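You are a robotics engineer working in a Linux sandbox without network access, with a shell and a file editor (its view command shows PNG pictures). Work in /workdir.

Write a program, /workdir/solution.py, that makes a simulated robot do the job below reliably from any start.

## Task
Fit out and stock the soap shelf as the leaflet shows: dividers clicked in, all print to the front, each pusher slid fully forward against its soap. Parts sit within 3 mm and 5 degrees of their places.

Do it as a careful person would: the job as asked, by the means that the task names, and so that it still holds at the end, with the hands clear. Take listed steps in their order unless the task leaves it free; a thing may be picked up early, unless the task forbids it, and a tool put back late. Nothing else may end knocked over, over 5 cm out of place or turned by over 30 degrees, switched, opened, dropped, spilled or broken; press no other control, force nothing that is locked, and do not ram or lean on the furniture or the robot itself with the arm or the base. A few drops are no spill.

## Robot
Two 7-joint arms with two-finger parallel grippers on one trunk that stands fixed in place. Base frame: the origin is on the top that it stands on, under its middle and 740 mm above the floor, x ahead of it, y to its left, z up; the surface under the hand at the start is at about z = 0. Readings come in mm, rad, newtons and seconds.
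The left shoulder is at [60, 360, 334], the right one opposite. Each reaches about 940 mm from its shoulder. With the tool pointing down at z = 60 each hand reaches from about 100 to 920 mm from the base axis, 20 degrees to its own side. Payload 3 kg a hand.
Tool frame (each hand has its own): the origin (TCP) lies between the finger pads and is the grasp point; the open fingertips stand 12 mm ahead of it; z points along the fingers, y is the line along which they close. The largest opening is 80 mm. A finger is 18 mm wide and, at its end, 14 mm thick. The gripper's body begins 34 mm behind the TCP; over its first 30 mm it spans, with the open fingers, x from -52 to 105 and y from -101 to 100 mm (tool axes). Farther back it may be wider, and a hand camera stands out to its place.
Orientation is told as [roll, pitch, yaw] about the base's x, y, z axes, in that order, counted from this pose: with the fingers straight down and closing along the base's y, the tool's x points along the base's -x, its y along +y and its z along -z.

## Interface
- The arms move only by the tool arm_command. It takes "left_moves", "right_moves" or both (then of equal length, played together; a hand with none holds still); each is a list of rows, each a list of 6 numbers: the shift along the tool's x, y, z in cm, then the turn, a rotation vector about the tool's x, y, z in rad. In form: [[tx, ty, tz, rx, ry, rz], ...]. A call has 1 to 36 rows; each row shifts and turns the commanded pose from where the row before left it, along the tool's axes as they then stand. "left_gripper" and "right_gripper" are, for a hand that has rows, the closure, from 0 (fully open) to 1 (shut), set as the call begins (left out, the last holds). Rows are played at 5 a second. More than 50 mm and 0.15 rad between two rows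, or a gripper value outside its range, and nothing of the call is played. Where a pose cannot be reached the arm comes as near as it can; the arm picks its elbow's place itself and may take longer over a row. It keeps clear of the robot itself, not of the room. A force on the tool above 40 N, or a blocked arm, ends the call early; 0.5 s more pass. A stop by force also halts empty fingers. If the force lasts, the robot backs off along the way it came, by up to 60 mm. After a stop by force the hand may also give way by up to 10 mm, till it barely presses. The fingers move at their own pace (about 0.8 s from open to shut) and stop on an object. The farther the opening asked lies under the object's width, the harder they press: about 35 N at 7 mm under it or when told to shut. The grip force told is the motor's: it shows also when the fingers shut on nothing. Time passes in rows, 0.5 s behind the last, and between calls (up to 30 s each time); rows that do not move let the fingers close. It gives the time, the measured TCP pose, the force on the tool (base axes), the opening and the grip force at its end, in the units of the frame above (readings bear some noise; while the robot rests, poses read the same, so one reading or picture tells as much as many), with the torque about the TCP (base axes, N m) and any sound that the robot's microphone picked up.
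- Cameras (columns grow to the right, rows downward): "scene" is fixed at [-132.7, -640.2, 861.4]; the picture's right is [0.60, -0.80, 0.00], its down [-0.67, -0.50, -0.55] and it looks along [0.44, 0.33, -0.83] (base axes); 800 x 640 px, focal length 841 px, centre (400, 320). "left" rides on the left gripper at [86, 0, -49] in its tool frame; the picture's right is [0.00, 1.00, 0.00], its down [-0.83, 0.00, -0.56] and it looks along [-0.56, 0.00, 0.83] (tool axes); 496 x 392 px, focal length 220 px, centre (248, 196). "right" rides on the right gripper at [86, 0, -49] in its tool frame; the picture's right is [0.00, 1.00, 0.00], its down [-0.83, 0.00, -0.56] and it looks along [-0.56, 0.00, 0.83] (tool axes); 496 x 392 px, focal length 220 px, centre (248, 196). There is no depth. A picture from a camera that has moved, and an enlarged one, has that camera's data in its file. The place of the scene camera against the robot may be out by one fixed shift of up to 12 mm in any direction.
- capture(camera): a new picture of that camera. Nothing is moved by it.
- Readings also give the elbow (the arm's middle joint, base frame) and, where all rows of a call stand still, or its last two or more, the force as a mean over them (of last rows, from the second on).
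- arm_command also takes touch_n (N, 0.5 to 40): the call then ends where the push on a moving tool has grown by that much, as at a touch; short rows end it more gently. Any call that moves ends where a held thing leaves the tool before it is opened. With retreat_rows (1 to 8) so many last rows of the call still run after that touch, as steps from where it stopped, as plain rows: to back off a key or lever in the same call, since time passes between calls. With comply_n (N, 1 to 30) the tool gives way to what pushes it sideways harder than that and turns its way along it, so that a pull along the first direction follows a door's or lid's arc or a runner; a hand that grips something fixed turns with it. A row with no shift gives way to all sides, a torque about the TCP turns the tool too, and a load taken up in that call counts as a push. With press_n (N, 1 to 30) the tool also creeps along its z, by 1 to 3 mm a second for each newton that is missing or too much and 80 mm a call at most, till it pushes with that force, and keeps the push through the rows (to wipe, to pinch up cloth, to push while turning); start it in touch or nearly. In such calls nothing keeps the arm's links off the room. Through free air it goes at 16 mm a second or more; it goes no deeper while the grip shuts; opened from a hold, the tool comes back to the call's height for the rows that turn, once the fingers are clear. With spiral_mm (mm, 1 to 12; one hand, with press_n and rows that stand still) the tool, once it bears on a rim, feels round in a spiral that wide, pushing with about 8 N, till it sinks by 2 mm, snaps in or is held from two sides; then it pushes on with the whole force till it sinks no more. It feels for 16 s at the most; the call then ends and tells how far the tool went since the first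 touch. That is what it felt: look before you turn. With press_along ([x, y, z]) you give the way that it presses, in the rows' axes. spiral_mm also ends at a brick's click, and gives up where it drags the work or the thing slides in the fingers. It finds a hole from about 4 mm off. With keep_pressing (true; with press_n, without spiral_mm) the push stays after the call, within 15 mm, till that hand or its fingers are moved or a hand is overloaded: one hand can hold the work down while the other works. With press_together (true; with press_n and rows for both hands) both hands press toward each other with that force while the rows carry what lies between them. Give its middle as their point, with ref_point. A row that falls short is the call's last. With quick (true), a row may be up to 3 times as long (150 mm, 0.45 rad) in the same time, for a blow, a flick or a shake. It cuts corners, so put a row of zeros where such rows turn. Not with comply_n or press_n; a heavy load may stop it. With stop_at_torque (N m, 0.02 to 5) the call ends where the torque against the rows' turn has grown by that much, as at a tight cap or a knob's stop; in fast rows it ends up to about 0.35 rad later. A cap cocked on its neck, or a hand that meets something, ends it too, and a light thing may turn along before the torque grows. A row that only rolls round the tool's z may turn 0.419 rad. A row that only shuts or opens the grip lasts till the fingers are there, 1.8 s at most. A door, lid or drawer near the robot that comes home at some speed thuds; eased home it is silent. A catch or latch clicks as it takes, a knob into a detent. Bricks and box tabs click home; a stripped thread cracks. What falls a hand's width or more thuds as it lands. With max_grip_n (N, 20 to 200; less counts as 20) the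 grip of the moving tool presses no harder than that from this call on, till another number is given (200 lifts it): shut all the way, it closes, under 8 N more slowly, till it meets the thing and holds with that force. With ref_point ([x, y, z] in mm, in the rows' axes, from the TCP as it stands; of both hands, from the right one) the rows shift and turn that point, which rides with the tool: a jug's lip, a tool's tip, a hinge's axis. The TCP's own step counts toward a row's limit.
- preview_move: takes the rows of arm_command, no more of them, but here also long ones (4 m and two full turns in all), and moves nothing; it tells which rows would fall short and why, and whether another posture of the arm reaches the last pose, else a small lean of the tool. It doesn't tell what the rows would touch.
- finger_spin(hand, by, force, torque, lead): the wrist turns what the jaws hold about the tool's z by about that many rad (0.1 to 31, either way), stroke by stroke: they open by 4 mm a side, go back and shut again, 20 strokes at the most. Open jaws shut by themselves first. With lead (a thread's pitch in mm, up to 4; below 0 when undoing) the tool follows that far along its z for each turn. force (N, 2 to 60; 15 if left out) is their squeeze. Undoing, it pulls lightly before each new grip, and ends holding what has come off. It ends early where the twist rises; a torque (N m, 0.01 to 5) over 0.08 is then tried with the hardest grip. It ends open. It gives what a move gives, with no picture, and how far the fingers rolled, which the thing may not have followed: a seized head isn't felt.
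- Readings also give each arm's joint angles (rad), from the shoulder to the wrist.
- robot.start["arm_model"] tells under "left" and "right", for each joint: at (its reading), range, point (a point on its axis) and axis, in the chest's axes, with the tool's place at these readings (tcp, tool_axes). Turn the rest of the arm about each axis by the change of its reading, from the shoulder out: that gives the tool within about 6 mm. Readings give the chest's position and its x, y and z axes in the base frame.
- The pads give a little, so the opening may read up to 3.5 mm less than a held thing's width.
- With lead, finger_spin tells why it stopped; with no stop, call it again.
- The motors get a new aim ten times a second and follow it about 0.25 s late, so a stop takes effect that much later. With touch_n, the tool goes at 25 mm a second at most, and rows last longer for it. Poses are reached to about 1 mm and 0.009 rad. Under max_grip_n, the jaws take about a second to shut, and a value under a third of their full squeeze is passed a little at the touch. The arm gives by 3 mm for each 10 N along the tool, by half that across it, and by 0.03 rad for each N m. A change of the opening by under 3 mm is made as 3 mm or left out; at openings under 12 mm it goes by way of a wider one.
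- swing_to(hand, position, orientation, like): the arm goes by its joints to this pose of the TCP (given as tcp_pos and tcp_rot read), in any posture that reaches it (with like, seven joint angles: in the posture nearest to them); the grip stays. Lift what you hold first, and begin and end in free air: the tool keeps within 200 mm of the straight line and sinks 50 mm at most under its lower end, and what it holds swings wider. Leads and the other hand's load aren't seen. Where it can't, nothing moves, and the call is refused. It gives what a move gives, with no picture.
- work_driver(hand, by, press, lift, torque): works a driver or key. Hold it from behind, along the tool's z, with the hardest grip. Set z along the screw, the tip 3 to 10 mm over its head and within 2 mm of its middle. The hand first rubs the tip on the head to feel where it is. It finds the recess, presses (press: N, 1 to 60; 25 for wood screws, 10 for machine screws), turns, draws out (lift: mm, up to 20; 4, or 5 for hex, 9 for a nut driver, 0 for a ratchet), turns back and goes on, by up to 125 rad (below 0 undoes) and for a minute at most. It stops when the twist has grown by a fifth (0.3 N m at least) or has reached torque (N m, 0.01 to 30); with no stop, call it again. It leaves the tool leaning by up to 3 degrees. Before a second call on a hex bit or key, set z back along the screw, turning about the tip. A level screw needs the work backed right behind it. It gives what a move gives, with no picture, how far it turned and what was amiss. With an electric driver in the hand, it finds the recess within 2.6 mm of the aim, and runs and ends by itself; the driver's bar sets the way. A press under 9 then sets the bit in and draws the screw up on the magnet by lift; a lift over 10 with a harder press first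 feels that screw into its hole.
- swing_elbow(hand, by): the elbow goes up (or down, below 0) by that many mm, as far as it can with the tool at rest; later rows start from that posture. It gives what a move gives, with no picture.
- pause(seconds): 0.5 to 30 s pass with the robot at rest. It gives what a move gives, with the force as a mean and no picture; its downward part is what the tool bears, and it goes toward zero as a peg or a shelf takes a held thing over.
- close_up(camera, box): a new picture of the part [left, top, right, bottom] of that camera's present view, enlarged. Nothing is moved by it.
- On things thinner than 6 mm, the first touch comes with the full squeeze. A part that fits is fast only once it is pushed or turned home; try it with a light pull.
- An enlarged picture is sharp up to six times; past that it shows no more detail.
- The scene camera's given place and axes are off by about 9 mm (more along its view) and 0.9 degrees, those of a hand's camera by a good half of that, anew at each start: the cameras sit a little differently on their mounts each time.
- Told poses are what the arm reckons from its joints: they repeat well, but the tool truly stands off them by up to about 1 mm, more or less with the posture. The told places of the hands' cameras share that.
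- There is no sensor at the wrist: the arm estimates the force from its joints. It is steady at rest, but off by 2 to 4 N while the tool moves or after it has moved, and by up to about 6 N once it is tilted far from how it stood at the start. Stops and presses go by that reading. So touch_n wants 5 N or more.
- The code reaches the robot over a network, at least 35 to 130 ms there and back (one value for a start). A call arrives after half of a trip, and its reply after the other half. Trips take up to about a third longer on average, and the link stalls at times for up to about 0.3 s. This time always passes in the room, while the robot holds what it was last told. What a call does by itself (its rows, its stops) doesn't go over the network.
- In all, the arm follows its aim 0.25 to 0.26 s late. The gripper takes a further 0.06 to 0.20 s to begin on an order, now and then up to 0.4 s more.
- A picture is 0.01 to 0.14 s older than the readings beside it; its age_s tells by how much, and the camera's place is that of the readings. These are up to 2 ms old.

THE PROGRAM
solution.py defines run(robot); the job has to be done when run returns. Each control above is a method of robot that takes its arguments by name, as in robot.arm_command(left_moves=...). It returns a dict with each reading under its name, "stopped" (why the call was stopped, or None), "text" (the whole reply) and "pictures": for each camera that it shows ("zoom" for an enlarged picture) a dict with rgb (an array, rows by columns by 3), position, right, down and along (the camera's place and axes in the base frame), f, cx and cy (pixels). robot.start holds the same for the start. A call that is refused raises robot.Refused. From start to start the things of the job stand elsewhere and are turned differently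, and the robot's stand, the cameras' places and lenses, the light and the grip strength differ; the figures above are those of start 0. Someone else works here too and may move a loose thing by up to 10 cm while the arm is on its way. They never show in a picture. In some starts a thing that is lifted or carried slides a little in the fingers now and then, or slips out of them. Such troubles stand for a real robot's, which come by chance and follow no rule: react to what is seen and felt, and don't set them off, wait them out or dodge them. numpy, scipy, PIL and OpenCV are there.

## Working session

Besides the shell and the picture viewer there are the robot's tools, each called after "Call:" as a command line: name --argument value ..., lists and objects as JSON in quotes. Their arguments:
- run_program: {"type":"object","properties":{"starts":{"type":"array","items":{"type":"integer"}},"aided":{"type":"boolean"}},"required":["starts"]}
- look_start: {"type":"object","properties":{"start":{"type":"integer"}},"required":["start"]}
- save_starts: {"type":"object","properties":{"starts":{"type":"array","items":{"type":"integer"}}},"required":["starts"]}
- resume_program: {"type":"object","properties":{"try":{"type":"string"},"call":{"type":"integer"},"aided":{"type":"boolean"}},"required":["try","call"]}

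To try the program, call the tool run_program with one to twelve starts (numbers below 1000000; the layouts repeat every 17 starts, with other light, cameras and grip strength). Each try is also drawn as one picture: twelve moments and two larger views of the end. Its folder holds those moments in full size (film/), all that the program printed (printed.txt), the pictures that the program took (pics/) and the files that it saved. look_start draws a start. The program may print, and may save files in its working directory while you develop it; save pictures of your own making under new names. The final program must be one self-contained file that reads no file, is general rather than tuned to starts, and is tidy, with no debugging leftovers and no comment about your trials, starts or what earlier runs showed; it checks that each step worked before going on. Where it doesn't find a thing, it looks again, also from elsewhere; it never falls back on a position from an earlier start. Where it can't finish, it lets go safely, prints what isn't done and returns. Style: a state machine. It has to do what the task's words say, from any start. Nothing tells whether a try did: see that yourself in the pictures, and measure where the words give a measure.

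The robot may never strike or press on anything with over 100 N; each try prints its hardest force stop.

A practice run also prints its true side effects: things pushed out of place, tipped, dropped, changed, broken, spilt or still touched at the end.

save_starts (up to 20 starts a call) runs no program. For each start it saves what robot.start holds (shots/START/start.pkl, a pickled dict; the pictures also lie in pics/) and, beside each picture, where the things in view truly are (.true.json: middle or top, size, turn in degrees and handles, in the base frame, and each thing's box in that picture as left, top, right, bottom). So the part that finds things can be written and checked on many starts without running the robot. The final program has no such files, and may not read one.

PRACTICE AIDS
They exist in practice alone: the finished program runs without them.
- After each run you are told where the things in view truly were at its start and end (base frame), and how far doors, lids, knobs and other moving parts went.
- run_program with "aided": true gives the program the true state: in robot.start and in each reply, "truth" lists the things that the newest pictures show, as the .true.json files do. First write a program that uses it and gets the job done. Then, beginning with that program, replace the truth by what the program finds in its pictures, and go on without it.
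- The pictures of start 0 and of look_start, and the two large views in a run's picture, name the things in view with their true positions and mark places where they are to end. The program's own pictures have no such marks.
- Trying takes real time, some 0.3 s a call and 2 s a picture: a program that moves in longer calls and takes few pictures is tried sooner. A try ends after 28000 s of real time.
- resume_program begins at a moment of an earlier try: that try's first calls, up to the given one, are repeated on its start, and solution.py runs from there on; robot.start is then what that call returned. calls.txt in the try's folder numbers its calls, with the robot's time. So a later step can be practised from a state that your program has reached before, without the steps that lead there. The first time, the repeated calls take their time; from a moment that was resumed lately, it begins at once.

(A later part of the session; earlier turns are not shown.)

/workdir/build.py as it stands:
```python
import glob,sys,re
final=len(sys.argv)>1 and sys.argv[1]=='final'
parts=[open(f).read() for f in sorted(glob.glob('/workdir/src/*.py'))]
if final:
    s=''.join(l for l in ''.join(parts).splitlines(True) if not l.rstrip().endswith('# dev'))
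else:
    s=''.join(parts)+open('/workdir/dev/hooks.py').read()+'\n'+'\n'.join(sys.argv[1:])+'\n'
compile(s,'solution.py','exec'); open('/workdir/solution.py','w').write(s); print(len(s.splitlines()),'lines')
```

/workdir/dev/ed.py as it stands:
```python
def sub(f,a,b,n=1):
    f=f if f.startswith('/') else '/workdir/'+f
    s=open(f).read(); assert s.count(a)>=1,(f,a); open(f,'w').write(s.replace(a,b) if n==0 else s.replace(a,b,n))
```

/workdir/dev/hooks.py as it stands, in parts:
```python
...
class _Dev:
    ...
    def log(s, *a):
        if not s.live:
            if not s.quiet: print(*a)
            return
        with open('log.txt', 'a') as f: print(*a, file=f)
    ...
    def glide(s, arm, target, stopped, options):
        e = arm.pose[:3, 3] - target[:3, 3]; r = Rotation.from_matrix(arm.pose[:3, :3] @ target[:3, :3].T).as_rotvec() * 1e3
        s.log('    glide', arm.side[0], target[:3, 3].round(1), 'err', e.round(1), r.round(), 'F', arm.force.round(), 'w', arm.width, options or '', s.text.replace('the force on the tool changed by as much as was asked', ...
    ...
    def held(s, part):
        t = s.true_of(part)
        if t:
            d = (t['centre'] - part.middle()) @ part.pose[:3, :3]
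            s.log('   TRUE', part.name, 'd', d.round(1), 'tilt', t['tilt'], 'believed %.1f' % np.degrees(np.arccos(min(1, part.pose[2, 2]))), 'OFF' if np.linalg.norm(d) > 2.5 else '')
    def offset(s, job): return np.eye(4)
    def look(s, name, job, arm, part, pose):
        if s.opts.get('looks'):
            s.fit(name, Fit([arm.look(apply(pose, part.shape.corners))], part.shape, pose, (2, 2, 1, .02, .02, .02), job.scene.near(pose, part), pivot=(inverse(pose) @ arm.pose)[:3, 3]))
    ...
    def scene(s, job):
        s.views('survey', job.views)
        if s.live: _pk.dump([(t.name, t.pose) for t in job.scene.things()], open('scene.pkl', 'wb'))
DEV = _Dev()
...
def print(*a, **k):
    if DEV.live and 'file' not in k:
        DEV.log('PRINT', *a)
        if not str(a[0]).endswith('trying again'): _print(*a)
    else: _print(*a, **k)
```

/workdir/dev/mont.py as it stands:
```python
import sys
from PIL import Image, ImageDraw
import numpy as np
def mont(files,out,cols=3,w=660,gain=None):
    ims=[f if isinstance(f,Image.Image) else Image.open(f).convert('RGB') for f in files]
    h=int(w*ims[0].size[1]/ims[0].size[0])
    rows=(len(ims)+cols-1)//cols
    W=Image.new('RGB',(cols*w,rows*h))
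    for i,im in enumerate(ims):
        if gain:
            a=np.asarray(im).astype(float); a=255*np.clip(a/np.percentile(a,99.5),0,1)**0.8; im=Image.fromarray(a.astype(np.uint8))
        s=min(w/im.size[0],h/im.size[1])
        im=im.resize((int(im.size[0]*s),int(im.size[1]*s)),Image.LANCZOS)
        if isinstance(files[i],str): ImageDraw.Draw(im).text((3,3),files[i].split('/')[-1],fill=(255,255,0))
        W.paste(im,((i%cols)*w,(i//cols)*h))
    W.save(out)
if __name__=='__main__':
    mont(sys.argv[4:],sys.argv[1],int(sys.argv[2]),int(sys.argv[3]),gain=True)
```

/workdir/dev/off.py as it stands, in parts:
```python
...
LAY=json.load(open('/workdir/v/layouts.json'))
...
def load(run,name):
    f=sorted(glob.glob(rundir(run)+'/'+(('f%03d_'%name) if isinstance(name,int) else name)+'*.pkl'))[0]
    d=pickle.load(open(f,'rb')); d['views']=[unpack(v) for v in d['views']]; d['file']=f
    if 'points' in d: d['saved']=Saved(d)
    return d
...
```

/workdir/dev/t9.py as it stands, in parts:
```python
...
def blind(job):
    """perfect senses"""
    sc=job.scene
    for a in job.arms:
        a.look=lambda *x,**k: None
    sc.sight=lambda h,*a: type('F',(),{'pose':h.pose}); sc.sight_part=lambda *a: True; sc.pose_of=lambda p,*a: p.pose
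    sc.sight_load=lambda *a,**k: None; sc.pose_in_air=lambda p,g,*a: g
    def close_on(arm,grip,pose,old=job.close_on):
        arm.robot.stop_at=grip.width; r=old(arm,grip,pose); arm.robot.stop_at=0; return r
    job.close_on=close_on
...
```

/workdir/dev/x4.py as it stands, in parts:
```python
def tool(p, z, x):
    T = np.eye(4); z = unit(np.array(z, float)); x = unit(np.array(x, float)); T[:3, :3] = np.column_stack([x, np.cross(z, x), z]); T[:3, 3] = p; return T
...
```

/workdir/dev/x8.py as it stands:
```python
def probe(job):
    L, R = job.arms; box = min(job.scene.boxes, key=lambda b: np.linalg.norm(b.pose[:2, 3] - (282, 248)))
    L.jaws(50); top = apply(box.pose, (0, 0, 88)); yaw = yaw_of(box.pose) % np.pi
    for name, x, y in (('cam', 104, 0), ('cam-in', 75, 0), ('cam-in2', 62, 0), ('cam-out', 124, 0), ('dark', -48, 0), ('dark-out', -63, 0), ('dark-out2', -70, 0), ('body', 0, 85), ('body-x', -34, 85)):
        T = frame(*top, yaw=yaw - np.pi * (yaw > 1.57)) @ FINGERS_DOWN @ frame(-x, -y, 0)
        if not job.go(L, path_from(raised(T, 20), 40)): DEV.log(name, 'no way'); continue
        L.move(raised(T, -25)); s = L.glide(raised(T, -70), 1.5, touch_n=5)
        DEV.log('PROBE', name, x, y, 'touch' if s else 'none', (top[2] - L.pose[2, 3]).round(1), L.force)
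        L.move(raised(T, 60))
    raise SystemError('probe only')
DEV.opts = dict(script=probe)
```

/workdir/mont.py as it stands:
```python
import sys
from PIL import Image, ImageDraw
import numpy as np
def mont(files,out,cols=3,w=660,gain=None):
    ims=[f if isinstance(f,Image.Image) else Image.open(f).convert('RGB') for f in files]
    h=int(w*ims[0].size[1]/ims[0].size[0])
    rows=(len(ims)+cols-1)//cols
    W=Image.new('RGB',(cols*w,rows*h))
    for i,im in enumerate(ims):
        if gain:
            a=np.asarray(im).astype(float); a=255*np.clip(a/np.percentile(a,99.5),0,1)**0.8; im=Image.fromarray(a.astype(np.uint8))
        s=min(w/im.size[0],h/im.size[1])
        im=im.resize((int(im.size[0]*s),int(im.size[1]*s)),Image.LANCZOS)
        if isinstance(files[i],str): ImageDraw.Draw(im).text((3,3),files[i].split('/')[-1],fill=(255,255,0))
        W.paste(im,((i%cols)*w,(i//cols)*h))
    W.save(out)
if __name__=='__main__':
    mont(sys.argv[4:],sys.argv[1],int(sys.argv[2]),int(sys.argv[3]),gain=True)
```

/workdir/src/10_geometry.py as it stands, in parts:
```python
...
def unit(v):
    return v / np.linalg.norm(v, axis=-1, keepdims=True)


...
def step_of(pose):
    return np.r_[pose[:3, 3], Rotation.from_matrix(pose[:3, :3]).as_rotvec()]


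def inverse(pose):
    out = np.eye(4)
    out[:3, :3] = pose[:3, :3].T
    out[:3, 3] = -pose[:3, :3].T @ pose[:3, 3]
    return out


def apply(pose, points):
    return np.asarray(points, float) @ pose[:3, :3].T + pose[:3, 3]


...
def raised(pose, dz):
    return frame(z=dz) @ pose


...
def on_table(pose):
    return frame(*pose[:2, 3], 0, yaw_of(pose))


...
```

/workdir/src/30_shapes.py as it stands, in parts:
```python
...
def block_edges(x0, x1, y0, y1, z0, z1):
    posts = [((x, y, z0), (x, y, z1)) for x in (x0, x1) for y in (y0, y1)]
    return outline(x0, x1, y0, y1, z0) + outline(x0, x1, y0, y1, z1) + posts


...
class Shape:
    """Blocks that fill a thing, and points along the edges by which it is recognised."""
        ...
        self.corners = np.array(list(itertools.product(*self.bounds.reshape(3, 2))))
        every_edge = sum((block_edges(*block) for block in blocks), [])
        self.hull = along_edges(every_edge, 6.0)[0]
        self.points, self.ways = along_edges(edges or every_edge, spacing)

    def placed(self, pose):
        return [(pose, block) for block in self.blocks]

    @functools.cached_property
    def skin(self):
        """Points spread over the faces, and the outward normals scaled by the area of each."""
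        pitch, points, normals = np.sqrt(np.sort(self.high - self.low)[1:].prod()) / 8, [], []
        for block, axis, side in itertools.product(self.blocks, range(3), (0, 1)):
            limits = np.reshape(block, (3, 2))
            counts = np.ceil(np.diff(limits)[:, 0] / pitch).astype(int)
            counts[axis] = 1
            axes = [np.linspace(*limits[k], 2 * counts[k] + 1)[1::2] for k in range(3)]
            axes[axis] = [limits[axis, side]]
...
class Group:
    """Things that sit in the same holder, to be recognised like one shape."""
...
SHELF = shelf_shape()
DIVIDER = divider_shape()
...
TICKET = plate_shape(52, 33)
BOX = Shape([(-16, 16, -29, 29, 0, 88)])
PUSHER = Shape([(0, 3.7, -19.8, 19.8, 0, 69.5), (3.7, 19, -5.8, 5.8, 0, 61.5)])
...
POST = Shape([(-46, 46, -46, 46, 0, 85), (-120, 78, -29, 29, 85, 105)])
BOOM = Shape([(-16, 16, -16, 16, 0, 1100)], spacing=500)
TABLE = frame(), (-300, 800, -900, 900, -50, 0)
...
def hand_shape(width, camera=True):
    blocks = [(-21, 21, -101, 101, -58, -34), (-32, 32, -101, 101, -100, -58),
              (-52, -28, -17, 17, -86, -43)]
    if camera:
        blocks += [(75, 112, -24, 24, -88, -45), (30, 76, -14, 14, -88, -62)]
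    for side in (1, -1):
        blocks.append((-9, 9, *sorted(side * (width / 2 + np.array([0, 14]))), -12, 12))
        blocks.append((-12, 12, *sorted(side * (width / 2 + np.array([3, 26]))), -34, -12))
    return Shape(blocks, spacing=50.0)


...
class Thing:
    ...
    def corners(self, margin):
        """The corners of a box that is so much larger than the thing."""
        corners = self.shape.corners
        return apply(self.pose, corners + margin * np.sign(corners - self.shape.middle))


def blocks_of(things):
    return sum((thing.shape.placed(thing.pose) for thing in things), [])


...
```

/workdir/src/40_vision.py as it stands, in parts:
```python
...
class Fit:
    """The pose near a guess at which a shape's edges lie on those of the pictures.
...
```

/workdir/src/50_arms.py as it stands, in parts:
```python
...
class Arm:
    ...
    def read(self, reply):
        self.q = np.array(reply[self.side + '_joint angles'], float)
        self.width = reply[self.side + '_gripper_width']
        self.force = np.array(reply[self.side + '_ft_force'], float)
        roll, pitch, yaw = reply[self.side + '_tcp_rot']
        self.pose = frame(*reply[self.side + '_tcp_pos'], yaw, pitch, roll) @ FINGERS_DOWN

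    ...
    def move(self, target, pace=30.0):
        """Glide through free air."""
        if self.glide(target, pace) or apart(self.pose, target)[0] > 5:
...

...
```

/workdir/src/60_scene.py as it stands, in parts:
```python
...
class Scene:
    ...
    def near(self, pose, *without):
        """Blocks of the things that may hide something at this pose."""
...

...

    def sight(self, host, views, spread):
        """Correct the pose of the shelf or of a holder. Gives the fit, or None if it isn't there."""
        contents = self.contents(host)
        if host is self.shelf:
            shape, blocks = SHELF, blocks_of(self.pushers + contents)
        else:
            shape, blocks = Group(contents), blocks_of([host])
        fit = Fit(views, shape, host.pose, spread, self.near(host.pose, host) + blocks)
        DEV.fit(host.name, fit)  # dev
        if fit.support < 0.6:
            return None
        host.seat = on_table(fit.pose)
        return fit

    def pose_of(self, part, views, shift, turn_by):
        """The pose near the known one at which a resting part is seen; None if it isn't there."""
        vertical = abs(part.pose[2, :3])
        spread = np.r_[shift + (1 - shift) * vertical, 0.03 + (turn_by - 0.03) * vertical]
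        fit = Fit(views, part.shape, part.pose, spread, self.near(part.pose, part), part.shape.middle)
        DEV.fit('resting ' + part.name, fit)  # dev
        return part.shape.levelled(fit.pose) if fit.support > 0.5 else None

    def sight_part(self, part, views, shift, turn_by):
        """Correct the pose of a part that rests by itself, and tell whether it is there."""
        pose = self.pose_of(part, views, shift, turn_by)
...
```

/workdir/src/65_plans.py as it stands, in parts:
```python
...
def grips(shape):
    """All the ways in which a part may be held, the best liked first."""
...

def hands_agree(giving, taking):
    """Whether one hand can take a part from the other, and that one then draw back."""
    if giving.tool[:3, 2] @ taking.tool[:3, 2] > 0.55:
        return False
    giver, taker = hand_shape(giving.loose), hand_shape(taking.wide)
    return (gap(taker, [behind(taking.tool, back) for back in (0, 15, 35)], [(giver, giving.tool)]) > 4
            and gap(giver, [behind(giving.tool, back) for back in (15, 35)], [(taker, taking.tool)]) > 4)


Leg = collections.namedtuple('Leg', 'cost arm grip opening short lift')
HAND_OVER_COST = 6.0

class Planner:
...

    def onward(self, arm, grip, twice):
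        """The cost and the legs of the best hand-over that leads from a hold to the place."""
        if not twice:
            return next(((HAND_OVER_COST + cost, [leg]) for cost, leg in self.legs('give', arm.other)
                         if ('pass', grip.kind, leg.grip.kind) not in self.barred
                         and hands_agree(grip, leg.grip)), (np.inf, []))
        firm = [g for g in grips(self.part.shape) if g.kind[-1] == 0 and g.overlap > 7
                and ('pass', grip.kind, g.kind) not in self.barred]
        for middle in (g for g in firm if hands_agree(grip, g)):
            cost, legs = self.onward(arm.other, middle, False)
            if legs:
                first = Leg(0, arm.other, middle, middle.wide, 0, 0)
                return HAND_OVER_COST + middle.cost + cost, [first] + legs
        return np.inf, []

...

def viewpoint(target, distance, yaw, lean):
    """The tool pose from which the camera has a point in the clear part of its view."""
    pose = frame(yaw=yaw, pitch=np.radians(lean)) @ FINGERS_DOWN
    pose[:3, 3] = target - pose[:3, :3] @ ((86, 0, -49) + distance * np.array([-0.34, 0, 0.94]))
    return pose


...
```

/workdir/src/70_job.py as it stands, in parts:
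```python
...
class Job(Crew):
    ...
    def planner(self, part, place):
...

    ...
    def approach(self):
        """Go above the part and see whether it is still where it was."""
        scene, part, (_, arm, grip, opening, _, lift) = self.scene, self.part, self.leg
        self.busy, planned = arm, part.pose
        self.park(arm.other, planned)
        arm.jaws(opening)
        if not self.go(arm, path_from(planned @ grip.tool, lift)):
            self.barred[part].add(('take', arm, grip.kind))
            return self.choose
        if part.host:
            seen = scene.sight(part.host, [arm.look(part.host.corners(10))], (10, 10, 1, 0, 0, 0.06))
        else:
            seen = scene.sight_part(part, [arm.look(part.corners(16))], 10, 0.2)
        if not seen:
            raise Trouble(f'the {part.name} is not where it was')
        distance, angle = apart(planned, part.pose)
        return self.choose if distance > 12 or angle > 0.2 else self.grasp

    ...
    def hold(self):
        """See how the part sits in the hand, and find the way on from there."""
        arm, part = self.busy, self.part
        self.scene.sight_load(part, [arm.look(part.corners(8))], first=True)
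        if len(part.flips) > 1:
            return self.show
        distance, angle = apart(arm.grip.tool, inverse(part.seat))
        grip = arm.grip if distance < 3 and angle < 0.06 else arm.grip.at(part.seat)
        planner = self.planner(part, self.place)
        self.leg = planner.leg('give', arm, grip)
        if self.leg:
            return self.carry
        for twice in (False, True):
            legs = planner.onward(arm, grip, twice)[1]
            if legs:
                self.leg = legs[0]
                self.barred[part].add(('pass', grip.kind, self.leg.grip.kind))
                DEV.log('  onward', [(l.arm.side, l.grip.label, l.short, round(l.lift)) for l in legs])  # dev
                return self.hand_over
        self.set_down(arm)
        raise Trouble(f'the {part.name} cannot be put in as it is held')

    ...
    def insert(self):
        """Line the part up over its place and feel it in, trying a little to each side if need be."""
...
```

```bash
cd /workdir; grep -E "PROBE|no way|found" runs/028_start4/log.txt | cut -c1-200
```

```text
  found shelf (array([ 303.5, -203.2,    0. ]), -0.5)
  found leaflet (array([ 505. , -184.8,    7. ]), -3.8)
  found leaflet (array([ 502.9, -181.7,   10. ]), -2.7)
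  found stand (array([423.5,  79.9,  -0. ]), -7.1)
  found rack (array([ 335. , -417.8,   -0. ]), -8.4)
  found holder (array([ 253.6, -566.1,   -0. ]), -4.7)
  found rose soap (array([ 92.2, -20.9,   0. ]), 21.0)
  found lemon soap (array([282., 249.,   0.]), -76.8)
  found ocean soap (array([409.9, 243. ,  -0. ]), 10.6)
  found rose soap (array([ 447.8, -149.8,    0. ]), 40.2)
  found lemon soap (array([173.3, 104.7,   0. ]), 3.3)
  found ocean soap (array([196.1, 179. ,   0. ]), -71.9)
PROBE cam 104 0 touch 50.2 [-0.9 -1.9  4.3]
refused it found no way there; nothing moved [ 1.36 -0.65 -0.87  2.95 -0.73  0.75 -0.18] [ 1.72 -1.02 -1.37  2.92 -1.25  1.08  0.13]
refused it found no way there; nothing moved [ 1.48 -0.89 -0.99  2.95 -1.11  0.7  -0.13] [ 1.72 -1.02 -1.37  2.92 -1.25  1.08  0.13]
refused it found no way there; nothing moved [ 1.52 -0.81 -1.47  2.78 -1.08  0.73 -0.2 ] [ 1.72 -1.02 -1.37  2.92 -1.25  1.08  0.13]
refused it found no way there; nothing moved [ 1.61 -1.   -1.49  2.83 -1.03  0.8   0.17] [ 1.72 -1.02 -1.37  2.92 -1.25  1.08  0.13]
```

```bash
cd /workdir; tail -3 runs/028_start4/log.txt | cut -c1-400; sed -i 's/(282, 248)/(410, 244)/' dev/x8.py; python3 - <<'EOF'
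import sys; sys.path.insert(0,'dev')
from ed import sub
sub('dev/x8.py',"        L.move(raised(T, -25)); s = L.glide(raised(T, -70), 1.5, touch_n=5)","        L.glide(raised(T, -25)); s = L.glide(raised(T, -70), 1.5, touch_n=5)")
sub('dev/x8.py',"L.move(raised(T, 60))","L.glide(raised(T, 60))")
sub('dev/x8.py',"round(1), L.force)","round(1), L.force, step_of(inverse(T) @ L.pose) * (1, 1, 1, 1e3, 1e3, 1e3))")
EOF
python3 build.py "$(cat dev/x8.py)"
```

```text
refused it found no way there; nothing moved [ 1.61 -1.   -1.49  2.83 -1.03  0.8   0.17] [ 1.72 -1.02 -1.37  2.92 -1.25  1.08  0.13]
    swing l [299. 176. 148.] [ 1.56 -0.66 -1.16  2.96 -0.97  0.75 -0.03] dq 0.06  
    glide l [299.1 175.9  63. ] err [-1.2  0.2 11.2] [-6. 11.  1.] F [-0. -0.  0.] w 49.9  stops so far: 1 | stopped in row 3 (left hand): the arm was blocked (arm near the robot's body)
2471 lines
```

Call:
run_program --starts '[4]' --aided true

```text
start 4: the program crashed; ended at 228 s after 142 calls; force stops 1, the hardest at 44 N; side effects: none; picture: runs/029_start4/film.png
truly, at the start (base frame, mm): front stop middle [273.0, -568.0, 27.0], turned -94.0 degrees; rose soap ticket middle [193.0, -563.0, 21.0], turned -94.0 degrees; rose soap box middle [94.0, -22.0, 44.0], turned -69.0 degrees; rose soap box middle [448.0, -151.0, 44.0], turned 131.0 degrees; front stop middle [313.0, -571.0, 27.0], turned -94.0 degrees; lemon soap ticket middle [233.0, -566.0, 21.0], turned -94.0 degrees; lemon soap box middle [282.0, 248.0, 44.0], turned 13.0 degrees; front stop middle [353.0, -574.0, 27.0], turned -94.0 degrees; ocean soap ticket middle [153.0, -560.0, 21.0], turned -94.0 degrees; ocean soap box middle [410.0, 244.0, 44.0], turned 101.0 degrees; offer sign middle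 [423.0, 81.0, 82.0], turned -97.0 degrees; divider middle [343.0, -366.0, 30.0], turned -99.0 degrees; divider middle [338.0, -401.0, 30.0], turned -99.0 degrees; divider middle [332.0, -437.0, 30.0], turned -99.0 degrees; divider middle [327.0, -472.0, 30.0], turned -99.0 degrees; leaflet middle [600.0, -186.0, 133.0], turned -93.0 degrees
truly, at the end (base frame, mm): front stop middle [273.0, -568.0, 27.0], turned -94.0 degrees; rose soap ticket middle [193.0, -563.0, 21.0], turned -94.0 degrees; rose soap box middle [94.0, -22.0, 44.0], turned -69.0 degrees; rose soap box middle [448.0, -151.0, 44.0], turned 131.0 degrees; front stop middle [313.0, -571.0, 27.0], turned -94.0 degrees; lemon soap ticket middle [233.0, -566.0, 21.0], turned -94.0 degrees; lemon soap box middle [174.0, 104.0, 44.0], turned -87.0 degrees; lemon soap box middle [282.0, 248.0, 44.0], turned 13.0 degrees; front stop middle [353.0, -574.0, 27.0], turned -94.0 degrees; ocean soap ticket middle [153.0, -560.0, 21.0], turned -94.0 degrees; ocean soap box middle [197.0, 178.0, 44.0], turned -162.0 degrees; ocean soap box middle [410.0, 244.0, 44.0], turned 101.0 degrees; offer sign middle [421.0, 81.0, 82.0], turned -97.0 degrees; divider middle [343.0, -366.0, 30.0], turned -99.0 degrees; divider middle [338.0, -401.0, 30.0], turned -99.0 degrees; divider middle [332.0, -437.0, 30.0], turned -99.0 degrees
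truly, parts that move: right pusher slides from 0 (shut) to 118 (open) mm: -0 at the start, -0 to -0 on the way, -0 at the end
Traceback (most recent call last):
  File "solution.py", line 2452, in run
    return DEV.opts['script'](job)
           ~~~~~~~~~~~~~~~~~~^^^^^
  File "solution.py", line 2470, in probe
    raise SystemError('probe only')
SystemError: probe only
```

```bash
cd /workdir; grep -E "PROBE|no way$" runs/029_start4/log.txt | cut -c1-200
```

```text
PROBE cam 104 0 touch 48.8 [-0.5 -1.5  1.3] [-0.57 -0.44 48.8  -0.01 -5.   -2.1 ]
PROBE cam-in 75 0 touch 52.9 [-1.4 -1.7  1.6] [ 0.43  0.15 52.9   0.    2.   -2.1 ]
PROBE cam-in2 62 0 touch 61.4 [-0.3 -0.2  0.1] [ 0.39  0.18 61.4  -2.    4.   -1.09]
PROBE cam-out 124 0 none 71.3 [-0.4  0.3  0.2] [-0.58 -0.49 71.3   2.   -2.    1.91]
PROBE dark -48 0 touch 44.9 [-0.8  0.2 -0.2] [ 0.71  0.01 44.9  -3.    0.   -0.1 ]
PROBE dark-out -63 0 touch 45.3 [-0.3  0.3  1.5] [-0.07  0.4  45.3  -0.01 -7.   -2.1 ]
PROBE dark-out2 -70 0 none 70.0 [-0.1 -0.3  0.4] [ 0.7  -0.14 70.    0.    0.    0.9 ]
body no way
PROBE body-x -34 85 touch -32.7 [-0.6 -0.4  2.3] [ -5.68  -6.   -32.7   73.04 -32.88   4.11]
```

```bash
cd /workdir; grep -h -B1 "seated" runs/024_start1/log.txt | grep -v "^--" | cut -c1-250 | head -10; grep -hE "seated" runs/024_start*/log.txt | cut -c1-70 | awk '{printf "%s; ", $0}' | tr -s ' ' | sed 's/stopped in row//g; s/seated//g; s/(right hand): the force//g; s/(left hand): the force//g' | cut -c1-2500; echo;  grep -hE "placed" runs/024_start{1,2}/log.txt | cut -c12-120
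```

```text
    glide l [351.6  48.5  46.9] err [-0.6  0.9 14.6] [-2. -5.  1.] F [-1.  0.  1.] w 2.6 {'touch_n': 27} heard: snap | stopped in row 9 (left hand): TOUCH
   seated [-0.51  0.59  0.61] heard: snap | stopped in row 9 (left han
    glide l [351.8 -17.3  47.6] err [ 0.   0.4 14.1] [-0. -3. -5.] F [-0.  1. -0.] w 2.6 {'touch_n': 27} heard: snap | stopped in row 9 (left hand): TOUCH
   seated [0.88 0.2  0.07] heard: snap | stopped in row 9 (left han
    glide l [350.6 -83.   46.6] err [ 0.3  0.1 14.9] [-0. -2. -0.] F [-1.  1. -0.] w 2.6 {'touch_n': 27} heard: snap | stopped in row 9 (left hand): TOUCH
   seated [ 0.23 -0.12  0.87] heard: snap | stopped in row 9 (left han
    glide l [ 351.2 -149.1   42.5] err [ 0.4  0.1 13.3] [-4.  2.  0.] F [0. 1. 0.] w 2.7 {'touch_n': 27} heard: snap | stopped in row 11 (left hand): TOUCH
   seated [ 0.92 -0.3  -0.65] heard: snap | stopped in row 11 (left ha
    glide r [273.3  15.5  51.6] err [-0.1  0.   4.4] [ 0.  2. -0.] F [ 0. -2.  1.] w 2.9 {'touch_n': 10} stopped in row 4 (right hand): TOUCH
   seated [ 0.34 -1.75  1.43] stopped in row 4 (right hand): the force
  [-0.51 0.59 0.61] heard: snap |  9 (left han;  [0.88 0.2 0.07] heard: snap |  9 (left han;  [ 0.23 -0.12 0.87] heard: snap |  9 (left han;  [ 0.92 -0.3 -0.65] heard: snap |  11 (left ha;  [ 0.34 -1.75 1.43]  4 ;  [-0.27 -1.78 1.21]  4 ;  [0.22 0.41 1.48]  3 ;  [-0.24 0.83 1.3 ]  2 ;  [-0.16 -0.15 0.99] ;  [0.32 0.66 0.32]  15 (right hand): the forc;  [-0.4 -0.03 0.66]  16 ;  [0.51 0.02 0.94] ;  [-0.09 -0.2 1. ]  15 (right hand): the forc;  [ 0.47 -0. 0.83]  8 ;  [ 0.6 -0.33 1.43]  3 ;  [0.22 0.41 7.41] ;  [0.53 0.41 0.13] ;  [0.47 0.8 0.63] heard: snap |  7 (left han;  [1.1 0.28 0.35] heard: snap |  8 (left han;  [-0.08 0.5 0.9 ] heard: snap |  8 (left han;  [ 0.73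 0.6 -0.05] heard: snap |  12 (left ha;  [0.52 0.3 2.08]  2  ;  [ 0.1 -0.16 2.26]  4  ;  [-0.26 -0.18 1.08]  4 ;  [-0.76 -0.97 0.82]  15 ;  [0.04 1.02 1.66]  4 ;  [0.31 0.74 0.7 ]  15 (right hand): the forc;  [-0.69 0.71 1.39]  5 ;  [0.53 0.31 0.93]  15 (right hand): the forc;  [ 0.16 -0.69 0.79]  15 (right hand): the forc;  [-0.74 0.06 -0.06] heard: snap |  10 (left ha;  [-0.39 -0.16 1.05] heard: snap |  9 (left han;  [-0.05 -0.01 0.45] heard: snap |  7 (right ha;  [-0. -0.57 0.27] heard: snap |  9 (left han;  [ 0.38 -0.13 1.38]  4 ;  [-0.19 0.73 1.74]  5 ;  [-0.05 0.51 0.87]  10 (right hand): the forc;  [-0.24 -0.57 0.25]  15 ;  [ 0.64 -0.11 0.52]  15 ;  [ 0.33 -1.01 1.11]  3 ;  [ 0.09 0.78 -0.03] ;  [0.5 1.05 0.94]  15 (right hand): the forc;  [0.53 0.43 1.65]  4 ;  [0.46 0.43 1.26]  4 ;  [1.11 0.38 2.65]  3 ;  [1.28 0.51 6.43]  7 ;  [-0.11 -1.15 0.03]  12 ;  [0.13 0.19 0.21] heard: snap |  10 (right h;  [ 0.66 -0.03 0.22] heard: snap |  10 (right h;  [-0.41 0.13 -0.04] heard: snap |  9 (left han;  [ 0.03 -0.35 0.28] heard: snap |  9 (left han;  [0.12 1.79 1.1 ] ;  [-0.26 -0.11 1.35]  4  ;  [-0.24 -0.05 1.77]  4  ;  [0.03 0.12 0.13]  15 (right hand): the forc;  [-0.28 0.51 0.94]  15 (right hand): the forc;  [ 0.9 0.49 -0.12]  15 ;  [-0.38 -0.31 -0.09]  15 ;  [ 0.32 -0.16 1.33]  4  ;  [ 0.33 1.06 -0.27] ; 

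placed divider sup 0.96 n 338 d [-0.46  0.23  3.23] [ 2.  10.7  1.4]
placed divider sup 0.97 n 326 d [-0.46  0.02  2.96] [-2.4 10.7  0.6]
placed divider sup 0.95 n 326 d [-0.47 -0.28  2.92] [-5.  14.  -0.2]
placed divider sup 0.98 n 332 d [-0.92 -0.73  2.57] [-4.7 11.3 -3. ]
placed front stop sup 0.93 n 204 d [1.27 0.09 0.13] [  0.4 -30.6  12.7]
placed front stop sup 0.92 n 196 d [-0.19 -0.23  0.1 ] [ 0.8 -9.4  2. ]
placed front stop sup 0.86 n 209 d [-1.09  0.27  1.14] [-0.9 -8.6 19. ]
placed ocean soap sup 0.97 n 140 d [-0.74 -0.75  0.21] [-2.9  3.   3.6]
placed lemon soap sup 0.98 n 142 d [-0.03  1.2   0.4 ] [-1.9  0.9  2.3]
placed rose soap sup 0.86 n 132 d [ 0.39 -0.1   0.03] [ 1.2 -4.2 -5.7]
placed ocean soap sup 0.96 n 143 d [ 0.5   1.93 -0.64] [  6.3  -3.5 -11.1]
placed lemon soap sup 0.92 n 118 d [ 0.06 -1.46  0.71] [-0.9 -0.1 -2.9]
placed rose soap sup 0.98 n 142 d [-0.12  0.34 -0.17] [-0.9 -0.9  0.7]
placed rose ticket sup 0.73 n 170 d [-1.08 -0.22  0.28] [ 3.2 16.9  0.7]
placed ocean ticket sup 0.73 n 170 d [0.18 0.15 0.01] [ 3.5 25.9  0.1]
placed lemon ticket sup 0.73 n 171 d [-1.02  0.79  0.32] [-2.4 16.3 -0.5]
placed sign sup 0.88 n 476 d [0.67 0.37 1.38] [  6.6 -30.   -1.3]
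placed divider sup 0.90 n 348 d [-0.34  0.47  2.29] [3.4 5.4 2. ]
placed divider sup 0.93 n 348 d [0.68 0.15 3.32] [ 1.  23.7  0.7]
placed divider sup 0.98 n 326 d [-0.32 -0.18  2.38] [-1.6 10.7 -4.5]
placed divider sup 0.94 n 344 d [-0.1  -0.13  1.96] [-2.5 -3.9  1.7]
placed front stop sup 0.91 n 193 d [ 0.06 -0.15  0.14] [4.3 6.8 8.2]
placed front stop sup 0.95 n 221 d [0.13 0.87 1.17] [13.8  3.2 -3.9]
placed front stop sup 0.87 n 232 d [ 3.62 -0.22  1.3 ] [ 5.  -5.9  0.9]
placed ocean soap sup 0.97 n 140 d [-0.68  0.85  0.13] [ 3.9  2.8 -5.2]
placed lemon soap sup 0.94 n 125 d [ 0.54 -0.51  0.65] [-0.5  6.1 -1.1]
placed rose soap sup 0.90 n 117 d [ 0.57 -1.88  1.02] [-4.   1.8 -7.6]
placed ocean soap sup 0.91 n 144 d [ 0.44  0.81 -0.31] [-4.7 -3.4  2.3]
placed lemon soap sup 0.90 n 116 d [-0.14 -0.55  1.25] [-6.1  4.3  3.5]
placed rose soap sup 0.97 n 110 d [ 0.62 -0.87  0.8 ] [-5.3  0.1 -4.2]
placed rose ticket sup 0.73 n 171 d [0.51 0.82 1.47] [ 4.3 40.8 -6.4]
placed ocean ticket sup 0.73 n 171 d [-0.67  0.73  0.4 ] [ 4.9 29.1  1.1]
placed lemon ticket sup 0.60 n 172 d [-3.29  0.51 -1.95] [-3.7 11.1 -2.5]
placed sign sup 0.82 n 474 d [0.04 0.48 1.69] [ 10.6 -24.7  -1.2]
```

```bash
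cd /workdir; for s in 1 2 9; do grep -E "^== (hold|insert|grasp)|TRUE.*soap|(held|wide|resting) .*soap|SLID|plan.*soap|touched.*soap" runs/024_start$s/log.txt | grep -v "^==" | sed -E 's/ +/ /g; s/fit [0-9]+ //; s/(rose|lemon|ocean) soap ?//g; s/believed//; s/\[\((.(left|right).), (.[^,]*),.*/\1 \3/' | awk '/plan/{printf "\n"} {printf "%s |", $0}' | cut -c1-560 | head -5; done
```

```text
 plan [235. 194.] first cost 1.7 'right' 'Z/x o24 l0 a14' | resting sup 1.00 n 196 d [ 0.82 0.72 -0.23] [ 0.3 1.4 -32.8] | resting sup 0.93 n 194 d [-0.02 0.45 -0.02] [3.5 5.9 1.9] | TRUE d [-1.3 -1.4 -0.1] tilt 0  0.3  | held sup 0.95 n 152 d [0.46 0.12 0.14] [-5.3 -2.9 0.9] | TRUE d [ 0.2 -0.8 0.8] tilt 0  0.0  | held sup 0.76 n 151 d [-0.21 0.4 0.42] [-10.4 0.8 -0.4] | wide sup 0.89 n 151 d [-0.08 1.09 0.02] [-22.4 3.2 -0.5] | TRUE d [-0. -1.2 0.5] tilt 0  0.0  | held sup 0.63 n 151 d [-0.12 0.13 0.37] [-9.3 3.1 0.5] | wide sup 0.84 n 151 d [-0.06 0.9
 plan [478. 395.] first cost 1.5 'left' 'Z/X o24 l0 a0' | resting sup 0.83 n 196 d [-0.73 -2.83 -0.09] [ 6.2 -1.8 -0.4] | resting sup 0.97 n 195 d [-0.11 -1.85 -0.76] [-6.8 -0.9 1.3] | TRUE d [-0.2 2.3 0.2] tilt 0  0.2  | held sup 0.93 n 194 d [-0.29 -0.45 0.47] [12.5 4.4 -3.4] | TRUE d [ 0. 3.1 -0.3] tilt 0  0.2 OFF | held sup 0.96 n 194 d [-0. 0.35 0. ] [ 4.5 -1. -0.4] | TRUE d [ 0.2 2.8 -0.6] tilt 1  0.2 OFF | held sup 0.97 n 194 d [0.05 0.56 0.16] [ 4. 2. -3.4] | touched (0, 0) [-0.26 -0.16 1.09] 48.0 |
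 plan [163. 193.] first cost 2.8 'right' 'Z/x o24 l12 a0' | resting sup 0.99 n 196 d [-0.62 1.11 -0.46] [-1.9 1.5 4. ] | resting sup 0.88 n 194 d [ 0.1 0.56 -0.16] [ 3. -0.6 3.2] | TRUE d [ 0.5 -0.3 0.2] tilt 0  0.1  | held sup 0.93 n 164 d [0.34 0.11 0.16] [ 2.3 3. -1.2] | TRUE d [-0.9 -1.7 0.4] tilt 0  0.1  | held sup 0.90 n 162 d [ 0.12 0.1 -0.36] [-5.8 0.5 5.7] | TRUE d [-1.4 -1.4 -0.4] tilt 0  0.1  | held sup 0.83 n 144 d [ 0.04 -0.2 0.27] [-0.3 -0.5 3.6] | touched (0, 0) [0.32 0.66 0.32] 48.0 |
 plan [496. 53.] second cost 1.4 'left' 'Z/X o17 l0 a0' | resting sup 1.00 n 197 d [ 0.32 -0.44 -1.03] [ 5.7 -0.7 -23. ] | resting sup 0.88 n 195 d [ 0.23 -0.78 -0.42] [-0.5 -1.3 -2.3] | TRUE d [0.2 3. 0. ] tilt 0  0.3 OFF | held sup 0.88 n 194 d [-0.21 0.01 0.27] [-2.6 1. 11.3] | wide sup 0.98 n 194 d [-0.25 -0.12 0.47] [6.6 0.6 9.8] | TRUE d [-0.5 2.3 -1. ] tilt 0  0.3 OFF | held sup 0.94 n 189 d [-0.06 0.48 0.24] [ 1.9 -0.2 0.7] | TRUE d [ 0.1 2.2 -0.6] tilt 0  0.2  | held sup 0.89 n 189 d [-0. 0.85 0.53] [ 3.8 -2.5 -0.6] | touched (0, 0) [-0.4 -0.03 

 plan [406. 344.] first cost 0.9 'left' 'Z/X o24 l0 a0' | resting sup 1.00 n 196 d [-0.48 0.48 -0.48] [ 5.8 -3.5 -2.4] | resting sup 1.00 n 195 d [-0. -0.63 0.02] [ 2.6 -3.7 0.2] | TRUE d [ 0.4 0.8 -0.1] tilt 0  0.0  | held sup 0.92 n 194 d [ 0.07 -0.52 0.67] [ 4.9 -0.3 2.5] | TRUE d [-0.2 2.4 0.2] tilt 0  0.2  | held sup 0.99 n 194 d [-0.11 0.21 0.24] [ 2.4 2.2 -2.3] | TRUE d [ 0.4 1.5 -0.2] tilt 0  0.3  | held sup 0.91 n 194 d [-0.15 0.94 0.16] [-3.7 1.6 -5.1] | touched (0, 0) [-0.24 -0.57 0.25] 48.0 |
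 plan [552. 91.] first cost 2.5 'left' 'Z/x o24 l12 a0' | resting sup 0.96 n 197 d [-0.03 1.75 -0.33] [-5.2 2.5 4.3] | resting sup 0.95 n 196 d [-0.01 0.35 0.02] [1.1 2.6 2.9] | TRUE d [ 0.4 -1.5 0.2] tilt 0  0.0  | held sup 0.98 n 194 d [-0.12 0.89 0.37] [-13.8 4.3 4. ] | TRUE d [ 0.1 -1.2 0.1] tilt 1  0.1  | held sup 0.93 n 194 d [ 0.15 0. -0.1 ] [ 2.2 -1.7 -2. ] | TRUE d [ 0.5 -1.3 -0.1] tilt 1  0.1  | held sup 0.98 n 172 d [ 0.11 -0.18 -0.16] [ 7.7 4. -2.2] | touched (0, 0) [ 0.64 -0.11 0.52] 48.0 |
 plan [272. 154.] first cost 1.5 'right' 'Z/x o24 l0 a0' | resting sup 0.98 n 196 d [-0.12 0.49 -0.31] [ -7.1 2.9 -26.9] | resting sup 0.90 n 195 d [0.83 0.71 0.62] [-1.8 2.4 0.7] | TRUE d [ 0.2 -1.3 0. ] tilt 0  0.3  | held sup 0.97 n 194 d [0.28 0.51 1.23] [-9.8 8.8 2.7] | TRUE d [ 0.3 -1.5 -0.5] tilt 1  0.2  | held sup 0.97 n 194 d [0.05 0.31 0. ] [-5.8 -1.6 0.8] | TRUE d [ 0.4 -1.8 -0.7] tilt 1  0.4  | held sup 0.87 n 166 d [-0. 0.54 -0.06] [-2.8 0.5 1.8] | touched (0, 0) [ 0.23 -1.01 1.11] 48.0 |
 plan [102. -68.] second cost 2.0 'left' 'Z/X o17 l0 a0' | resting sup 0.94 n 197 d [ 0.77 0.27 -0.49] [ 2.4 -0.9 -5.8] |

 plan [304. 420.] first cost 3.0 'right' 'Z/X o24 l12 a0' | resting sup 0.98 n 197 d [ 1.75 -0.97 -0.55] [ 3.1 -3.5 0.7] | resting sup 0.90 n 195 d [-0.1 -0.79 -0.73] [-0.7 -2.9 -0.9] | TRUE d [0.2 1.5 0.4] tilt 0  0.2  | held sup 0.86 n 194 d [ 0.01 -0.22 -0.12] [-3.6 -5.6 1.6] | TRUE d [-0.4 2.6 0.1] tilt 0  0.3 OFF | held sup 0.96 n 194 d [-0.05 0.42 0.25] [-0.8 3.3 1.3] | TRUE d [0.1 2. 0.1] tilt 1  0.4  | held sup 0.90 n 194 d [-0.07 0.71 0.47] [2.4 1.5 1. ] | touched (0, 0) [0.03 0.12 0.13] 48.0 |
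 plan [352. 317.] first cost 1.5 'right' 'Z/x o24 l12 a0' | resting sup 0.98 n 197 d [-0.32 -0.59 -0.67] [-6.5 0.5 12.6] | resting sup 1.00 n 195 d [ 0.2 1.02 -0.36] [-11.2 1.8 2.7] | TRUE d [-0.2 -2.2 0.2] tilt 0  0.1  | held sup 0.95 n 194 d [-0.02 0.52 0.07] [-17.3 2.9 -1.8] | TRUE d [-0.4 -1.3 0.1] tilt 1  0.1  | held sup 0.95 n 194 d [ 0.05 -0.68 0.16] [ 9.5 -2.8 -0.4] | TRUE d [-0.3 -1.5 0.1] tilt 1  0.1  | held sup 0.96 n 174 d [ 0.08 -0.73 0.19] [ 8.8 -3.2 -1.1] | touched (0, 0) [-0.28 0.51 0.94] 48.0 |
 plan [419. 639.] first cost 3.0 'left' 'Z/X o24 l24 a0' | resting sup 0.95 n 197 d [-2.12 -1.2 -0.81] [ 2.6 -1.6 1.2] | resting sup 0.96 n 196 d [ 0.34 -0.41 -0.28] [ 1.7 -1.2 2.4] | TRUE d [-0.6 1.8 0.1] tilt 0  0.1  | held sup 0.84 n 178 d [ 0.4 0. -0.38] [-4. 4.2 2.7] | TRUE d [-0.3 2.1 -0.2] tilt 0  0.1  | held sup 0.98 n 181 d [0.04 0.3 0.23] [ 2.5 -0.9 3.5] | TRUE d [-0.8 2. 0.9] tilt 0  0.1  | held sup 0.89 n 182 d [0.11 0.01 0.41] [ 9.3 -3.7 5.3] | touched (0, 0) [ 0.9 0.49 -0.12] 48.0 |
 plan [307. 507.] second cost 3.1 'left' 'Z/X o17 l12 a0' | resting sup 0.93 n 197 d [-0.86 -1.18 -0.71] [ 0.5 -0.9 5.6] | resting sup 1.00 n 195 d [-0.85 -0.17 -0.45] [-0.8 1.6 -0.3] | TRUE d [-0.6 1.4 0.4] tilt 0  0.0  | held sup 0.94 n 194 d [ 0.42 -0.54 -0.31] [-3.4 5.8 0.4] | TRUE d [-1.1 1.6 -0. ] tilt 0  0.2  | held sup 0.95 n 185 d [0.07 0.55 0.53] [-1.9 1. 1.6] | TRUE d [-0.9 1.9 0.6] tilt 0  0.3  | held sup 0.98 n 185 d [0. 0.58 0.57] [ 1.4 -0.8 -2.5] | touched (0, 0) [-0.38 -0.31 -0.09] 48.0 |
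```

```bash
cd /workdir/dev; cat > t33.py <<'EOF'
from off import *
items=[]
for s in (1,2,9,13):
    T=[t for t in LAY[str(s)]['things'] if 'soap box' in t['name']]
    for f in sorted(glob.glob('/workdir/runs/024_start%d/f*resting*soap.pkl'%s)):
        d=load('024_start%d'%s,int(os.path.basename(f)[1:4])); t=min(T,key=lambda t:np.linalg.norm(t['centre'][:2]-d['pose'][:2,3]))
        if np.linalg.norm(t['centre'][:2]-d['pose'][:2,3])<6: items.append((d,t))
print(len(items))
for inset in (0,0.3,0.5,0.8):
  for zs in (1,0.05):
    S=Shape([(-16+inset,16-inset,-29+inset,29-inset,inset,88-inset)]); E=[]
    for d,t in items:
        sp=d['spread'].copy(); sp[2]=zs
        f=Fit(d['views'],S,d['guess'],sp,d['blocks'],d['pivot']); mid=apply(f.pose,(0,0,44)); v=d['views'][0]
        ax=unit(v.tool[:3,0]*(1,1,0)); e=np.array(t['centre'])-mid
        E.append((e@ax,e@np.cross(Z,ax),e[2],f.support,d['spread'][0]<5))
    E=np.array(E); print(inset,zs,'near',E[E[:,4]>0,:4].mean(0),E[E[:,4]>0,:3].std(0),'far',E[E[:,4]==0,:4].mean(0),E[E[:,4]==0,:3].std(0))
EOF
python3 t33.py
```

```text
49
0 1 near [ 1.33 -0.21  0.    0.94] [0.58 0.69 0.58] far [ 0.72 -0.1   0.52  0.96] [0.51 0.72 0.37]
0 0.05 near [ 1.28 -0.23  0.    0.87] [0.5  0.69 0.  ] far [ 0.61 -0.11  0.    0.92] [0.52 0.73 0.  ]
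0.3 1 near [ 0.34 -0.22 -1.03  0.92] [0.6  0.71 0.35] far [ 0.05 -0.1  -0.7   0.95] [0.57 0.74 0.4 ]
0.3 0.05 near [ 0.78 -0.19 -0.    0.73] [0.51 0.75 0.  ] far [ 0.32 -0.09 -0.    0.89] [0.5  0.75 0.  ]
0.5 1 near [-0.15 -0.22 -1.34  0.82] [0.68 0.78 0.49] far [-0.08 -0.13 -0.64  0.8 ] [0.56 0.76 0.29]
0.5 0.05 near [ 0.4  -0.3  -0.    0.65] [0.65 0.77 0.  ] far [-0.02 -0.06 -0.    0.74] [0.61 0.72 0.  ]
0.8 1 near [-0.55 -0.36 -0.46  0.57] [0.89 0.83 0.23] far [-0.29  0.06 -0.3   0.59] [0.74 0.95 0.19]
0.8 0.05 near [-0.41 -0.28 -0.    0.55] [1.05 0.85 0.  ] far [-0.24  0.01 -0.    0.58] [0.84 0.93 0.  ]
```

```bash
cd /workdir; python3 - <<'EOF'
import sys; sys.path.insert(0,'dev')
from ed import sub
sub('src/30_shapes.py','(-52, -28, -17, 17, -86, -43)]','(-52, -28, -17, 17, -86, -44)]')
sub('src/30_shapes.py','(75, 112, -24, 24, -88, -45)','(75, 111, -24, 24, -88, -47.5)')
sub('src/30_shapes.py','BOX = Shape([(-16, 16, -29, 29, 0, 88)])','BOX = Shape([(-16, 16, -29, 29, 0, 88)], block_edges(-15.75, 15.75, -28.75, 28.75, 0.25, 87.75))')
sub('src/30_shapes.py','BOOM = Shape([(-16, 16, -16, 16, 0, 1100)]','BOOM = Shape([(-20, 20, -20, 20, 0, 1100)]')
s=open('src/60_scene.py').read()
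a=s.index('    def sight(self, host'); b=s.index('    def pose_of(')
s=s[:a]+'''    def sight(self, host, views, spread):
        """Correct the pose of the shelf or of a holder, and give it as seen; None if it isn't there.

        A shelf whose own edges are hidden is known by its dividers, or else taken to be unmoved.
        """
        contents, blocks = self.contents(host), self.near(host.pose, host)
        if host is self.shelf:
            blocks += blocks_of(self.pushers + contents)
            dividers = [part for part in contents if part.shape is DIVIDER]
            fit = Fit(views, SHELF, host.pose, spread, blocks)
            if fit.visible < 150 and dividers:
                fit = Fit(views, Group(dividers), host.pose, spread, blocks + blocks_of([host]))
            if fit.visible < 100:
                DEV.log('   shelf hidden')  # dev
                return host.pose
        else:
            fit = Fit(views, Group(contents), host.pose, spread, blocks + blocks_of([host]))
        DEV.fit(host.name, fit)  # dev
        if fit.support < 0.6:
            return None
        host.seat = on_table(fit.pose)
        return fit.pose

'''+s[b:]
open('src/60_scene.py','w').write(s)
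s=open('src/65_plans.py').read()
a=s.index('    def onward('); b=s.index('def viewpoint(')
s=s[:a]+'''    def onward(self, arm, grip, passes):
        """The cost and the legs of the best way from a hold to the place with so many hand-overs."""
        def agrees(taking):
            return ('pass', grip.kind, taking.kind) not in self.barred and hands_agree(grip, taking)

        if not self.legs('give', arm.other if passes % 2 else arm):
            return np.inf, []
        if passes == 1:
            return next(((HAND_OVER_COST + cost, [leg]) for cost, leg in self.legs('give', arm.other)
                         if agrees(leg.grip)), (np.inf, []))
        for firm in (g for g in grips(self.part.shape) if g.kind[-1] == 0 and g.overlap > 7 and agrees(g)):
            cost, legs = self.onward(arm.other, firm, passes - 1)
            if legs:
                return HAND_OVER_COST + firm.cost + cost, [Leg(0, arm.other, firm, firm.wide, 0, 0), *legs]
        return np.inf, []

    def relayed(self):
        """The cost and the legs of the best way with hand-overs."""
        takes = sorted((entry for arm in self.arms for entry in self.legs('take', arm)),
                       key=lambda entry: entry[0])
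        best = np.inf, []
        for passes, (cost, leg) in itertools.product(PASSES, takes):
            if cost + HAND_OVER_COST * passes + 1 < best[0]:
                more, legs = self.onward(leg.arm, leg.grip, passes)
                if cost + more < best[0]:
                    best = cost + more, [leg] + legs
        return best


'''+s[b:]
s=s.replace('HAND_OVER_COST = 6.0','HAND_OVER_COST, PASSES = 6.0, (1, 2, 3)').replace('def hands_agree(','@functools.cache\ndef hands_agree(')
open('src/65_plans.py','w').write(s)
sub('src/70_job.py','''        for twice in (False, True):
            legs = planner.onward(arm, grip, twice)[1]''','''        for passes in PASSES:
            legs = planner.onward(arm, grip, passes)[1]''')
sub('src/70_job.py','''            seen = scene.sight(part.host, [arm.look(part.host.corners(10))], (10, 10, 1, 0, 0, 0.06))
''','''            views = [arm.look(part.host.corners(10))]
            seen = scene.sight(part.host, views, (10, 10, 1, 0, 0, 0.06)) is not None
''')
sub('dev/t9.py',"sc.sight=lambda h,*a: type('F',(),{'pose':h.pose})","sc.sight=lambda h,*a: h.pose")
EOF
cd dev; export OMP_NUM_THREADS=1 OPENBLAS_NUM_THREADS=1; (timeout 500 python3 t9.py 4 1 9 > /tmp/a.txt 2>&1 &  timeout 500 python3 t9.py 6 2 13 > /tmp/b.txt 2>&1; wait); cat /tmp/a.txt /tmp/b.txt | cut -c1-250
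```

```text
4 107s hops 180 
    front stop: ['r Z/x o10 l36 a0 2.0', 'r Z/x o10 l36 a0 2.6'] 5s
    rose ticket: ['r Z/Y o13 l-10 a0 3.4', 'r Z/Y o13 l-10 a0 3.0'] 17s
    ocean ticket: ['r Z/y o9 l-26 a0 3.3', 'l x/Z o13 l0 a0 0.0', 'r X/y o13 l0 a9 0.0', 'l Z/y o5 l0 a0 5.2 s6 low61', 'l Z/y o5 l0 a0 5.2 s6 low61'] 20s
    lemon ticket: ['r Z/Y o5 l-10 a0 3.0', 'r Z/Y o5 l-10 a0 9.9 s6 low61'] 10s
1 36s hops 120 
    ocean ticket: ['r Z/y o13 l10 a0 8.0 low32', 'r Z/y o13 l10 a0 3.8 s2'] 9s
9 63s hops 101 
    lemon soap: ['l Z/X o17 l12 a0 6.1 low50', 'l Z/X o17 l12 a0 0.9'] 3s
    ocean ticket: ['l Z/y o5 l0 a0 6.2 low32', 'l Z/y o5 l0 a0 3.2 s6'] 6s
    lemon ticket: ['l Z/y o5 l0 a0 0.0', 'l Z/y o5 l0 a0 5.4 s6'] 9s
6 135s hops 209 
    front stop: ['r Z/x o10 l36 a0 2.3', 'r Z/x o10 l36 a0 2.6'] 5s
    FAIL the right arm finds no way to its rest ['l Z/y o17 l0 a0 1.8', 'r z/X o24 l0 a0 0.0', 'l Z/X o17 l0 a0 0.8'] [261.83  -1.86] 8s
    rose ticket: ['r Z/Y o13 l-10 a0 4.2 low62', 'r Z/Y o13 l-10 a0 3.0'] 18s
    ocean ticket: ['r Z/x o9 l-17 a0 0.9', 'l Y/Z o13 l0 a0 0.0', 'r y/x o13 l0 a8 0.0', 'l Z/y o5 l0 a0 5.3 s6 low61', 'l Z/y o5 l0 a0 5.3 s6 low61'] 21s
    lemon ticket: ['r Z/Y o5 l-5 a0 3.2', 'NOWAY carry', 'l z/Y o13 l0 a0 0.0', 'r Z/Y o5 l-10 a0 9.9 s6 low61', 'r Z/Y o5 l-10 a0 9.9 s6 low61'] 18s
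2 43s hops 122 
    rose ticket: ['r Z/y o9 l10 a0 2.9', 'r Z/y o9 l10 a0 1.9'] 16s
    ocean ticket: ['r Z/Y o13 l-10 a0 3.5 low62', 'r Z/Y o13 l-10 a0 3.5'] 9s
    lemon ticket: ['r Z/y o5 l0 a0 2.2', 'r Z/y o5 l0 a0 5.4 s6'] 8s
13 36s hops 115 
    rose soap: ['r Z/y o24 l-36 a0 0.8', 'l z/X o24 l0 a0 0.0', 'r Z/x o17 l0 a0 0.8', 'r Z/x o17 l0 a0 0.8'] 6s
```

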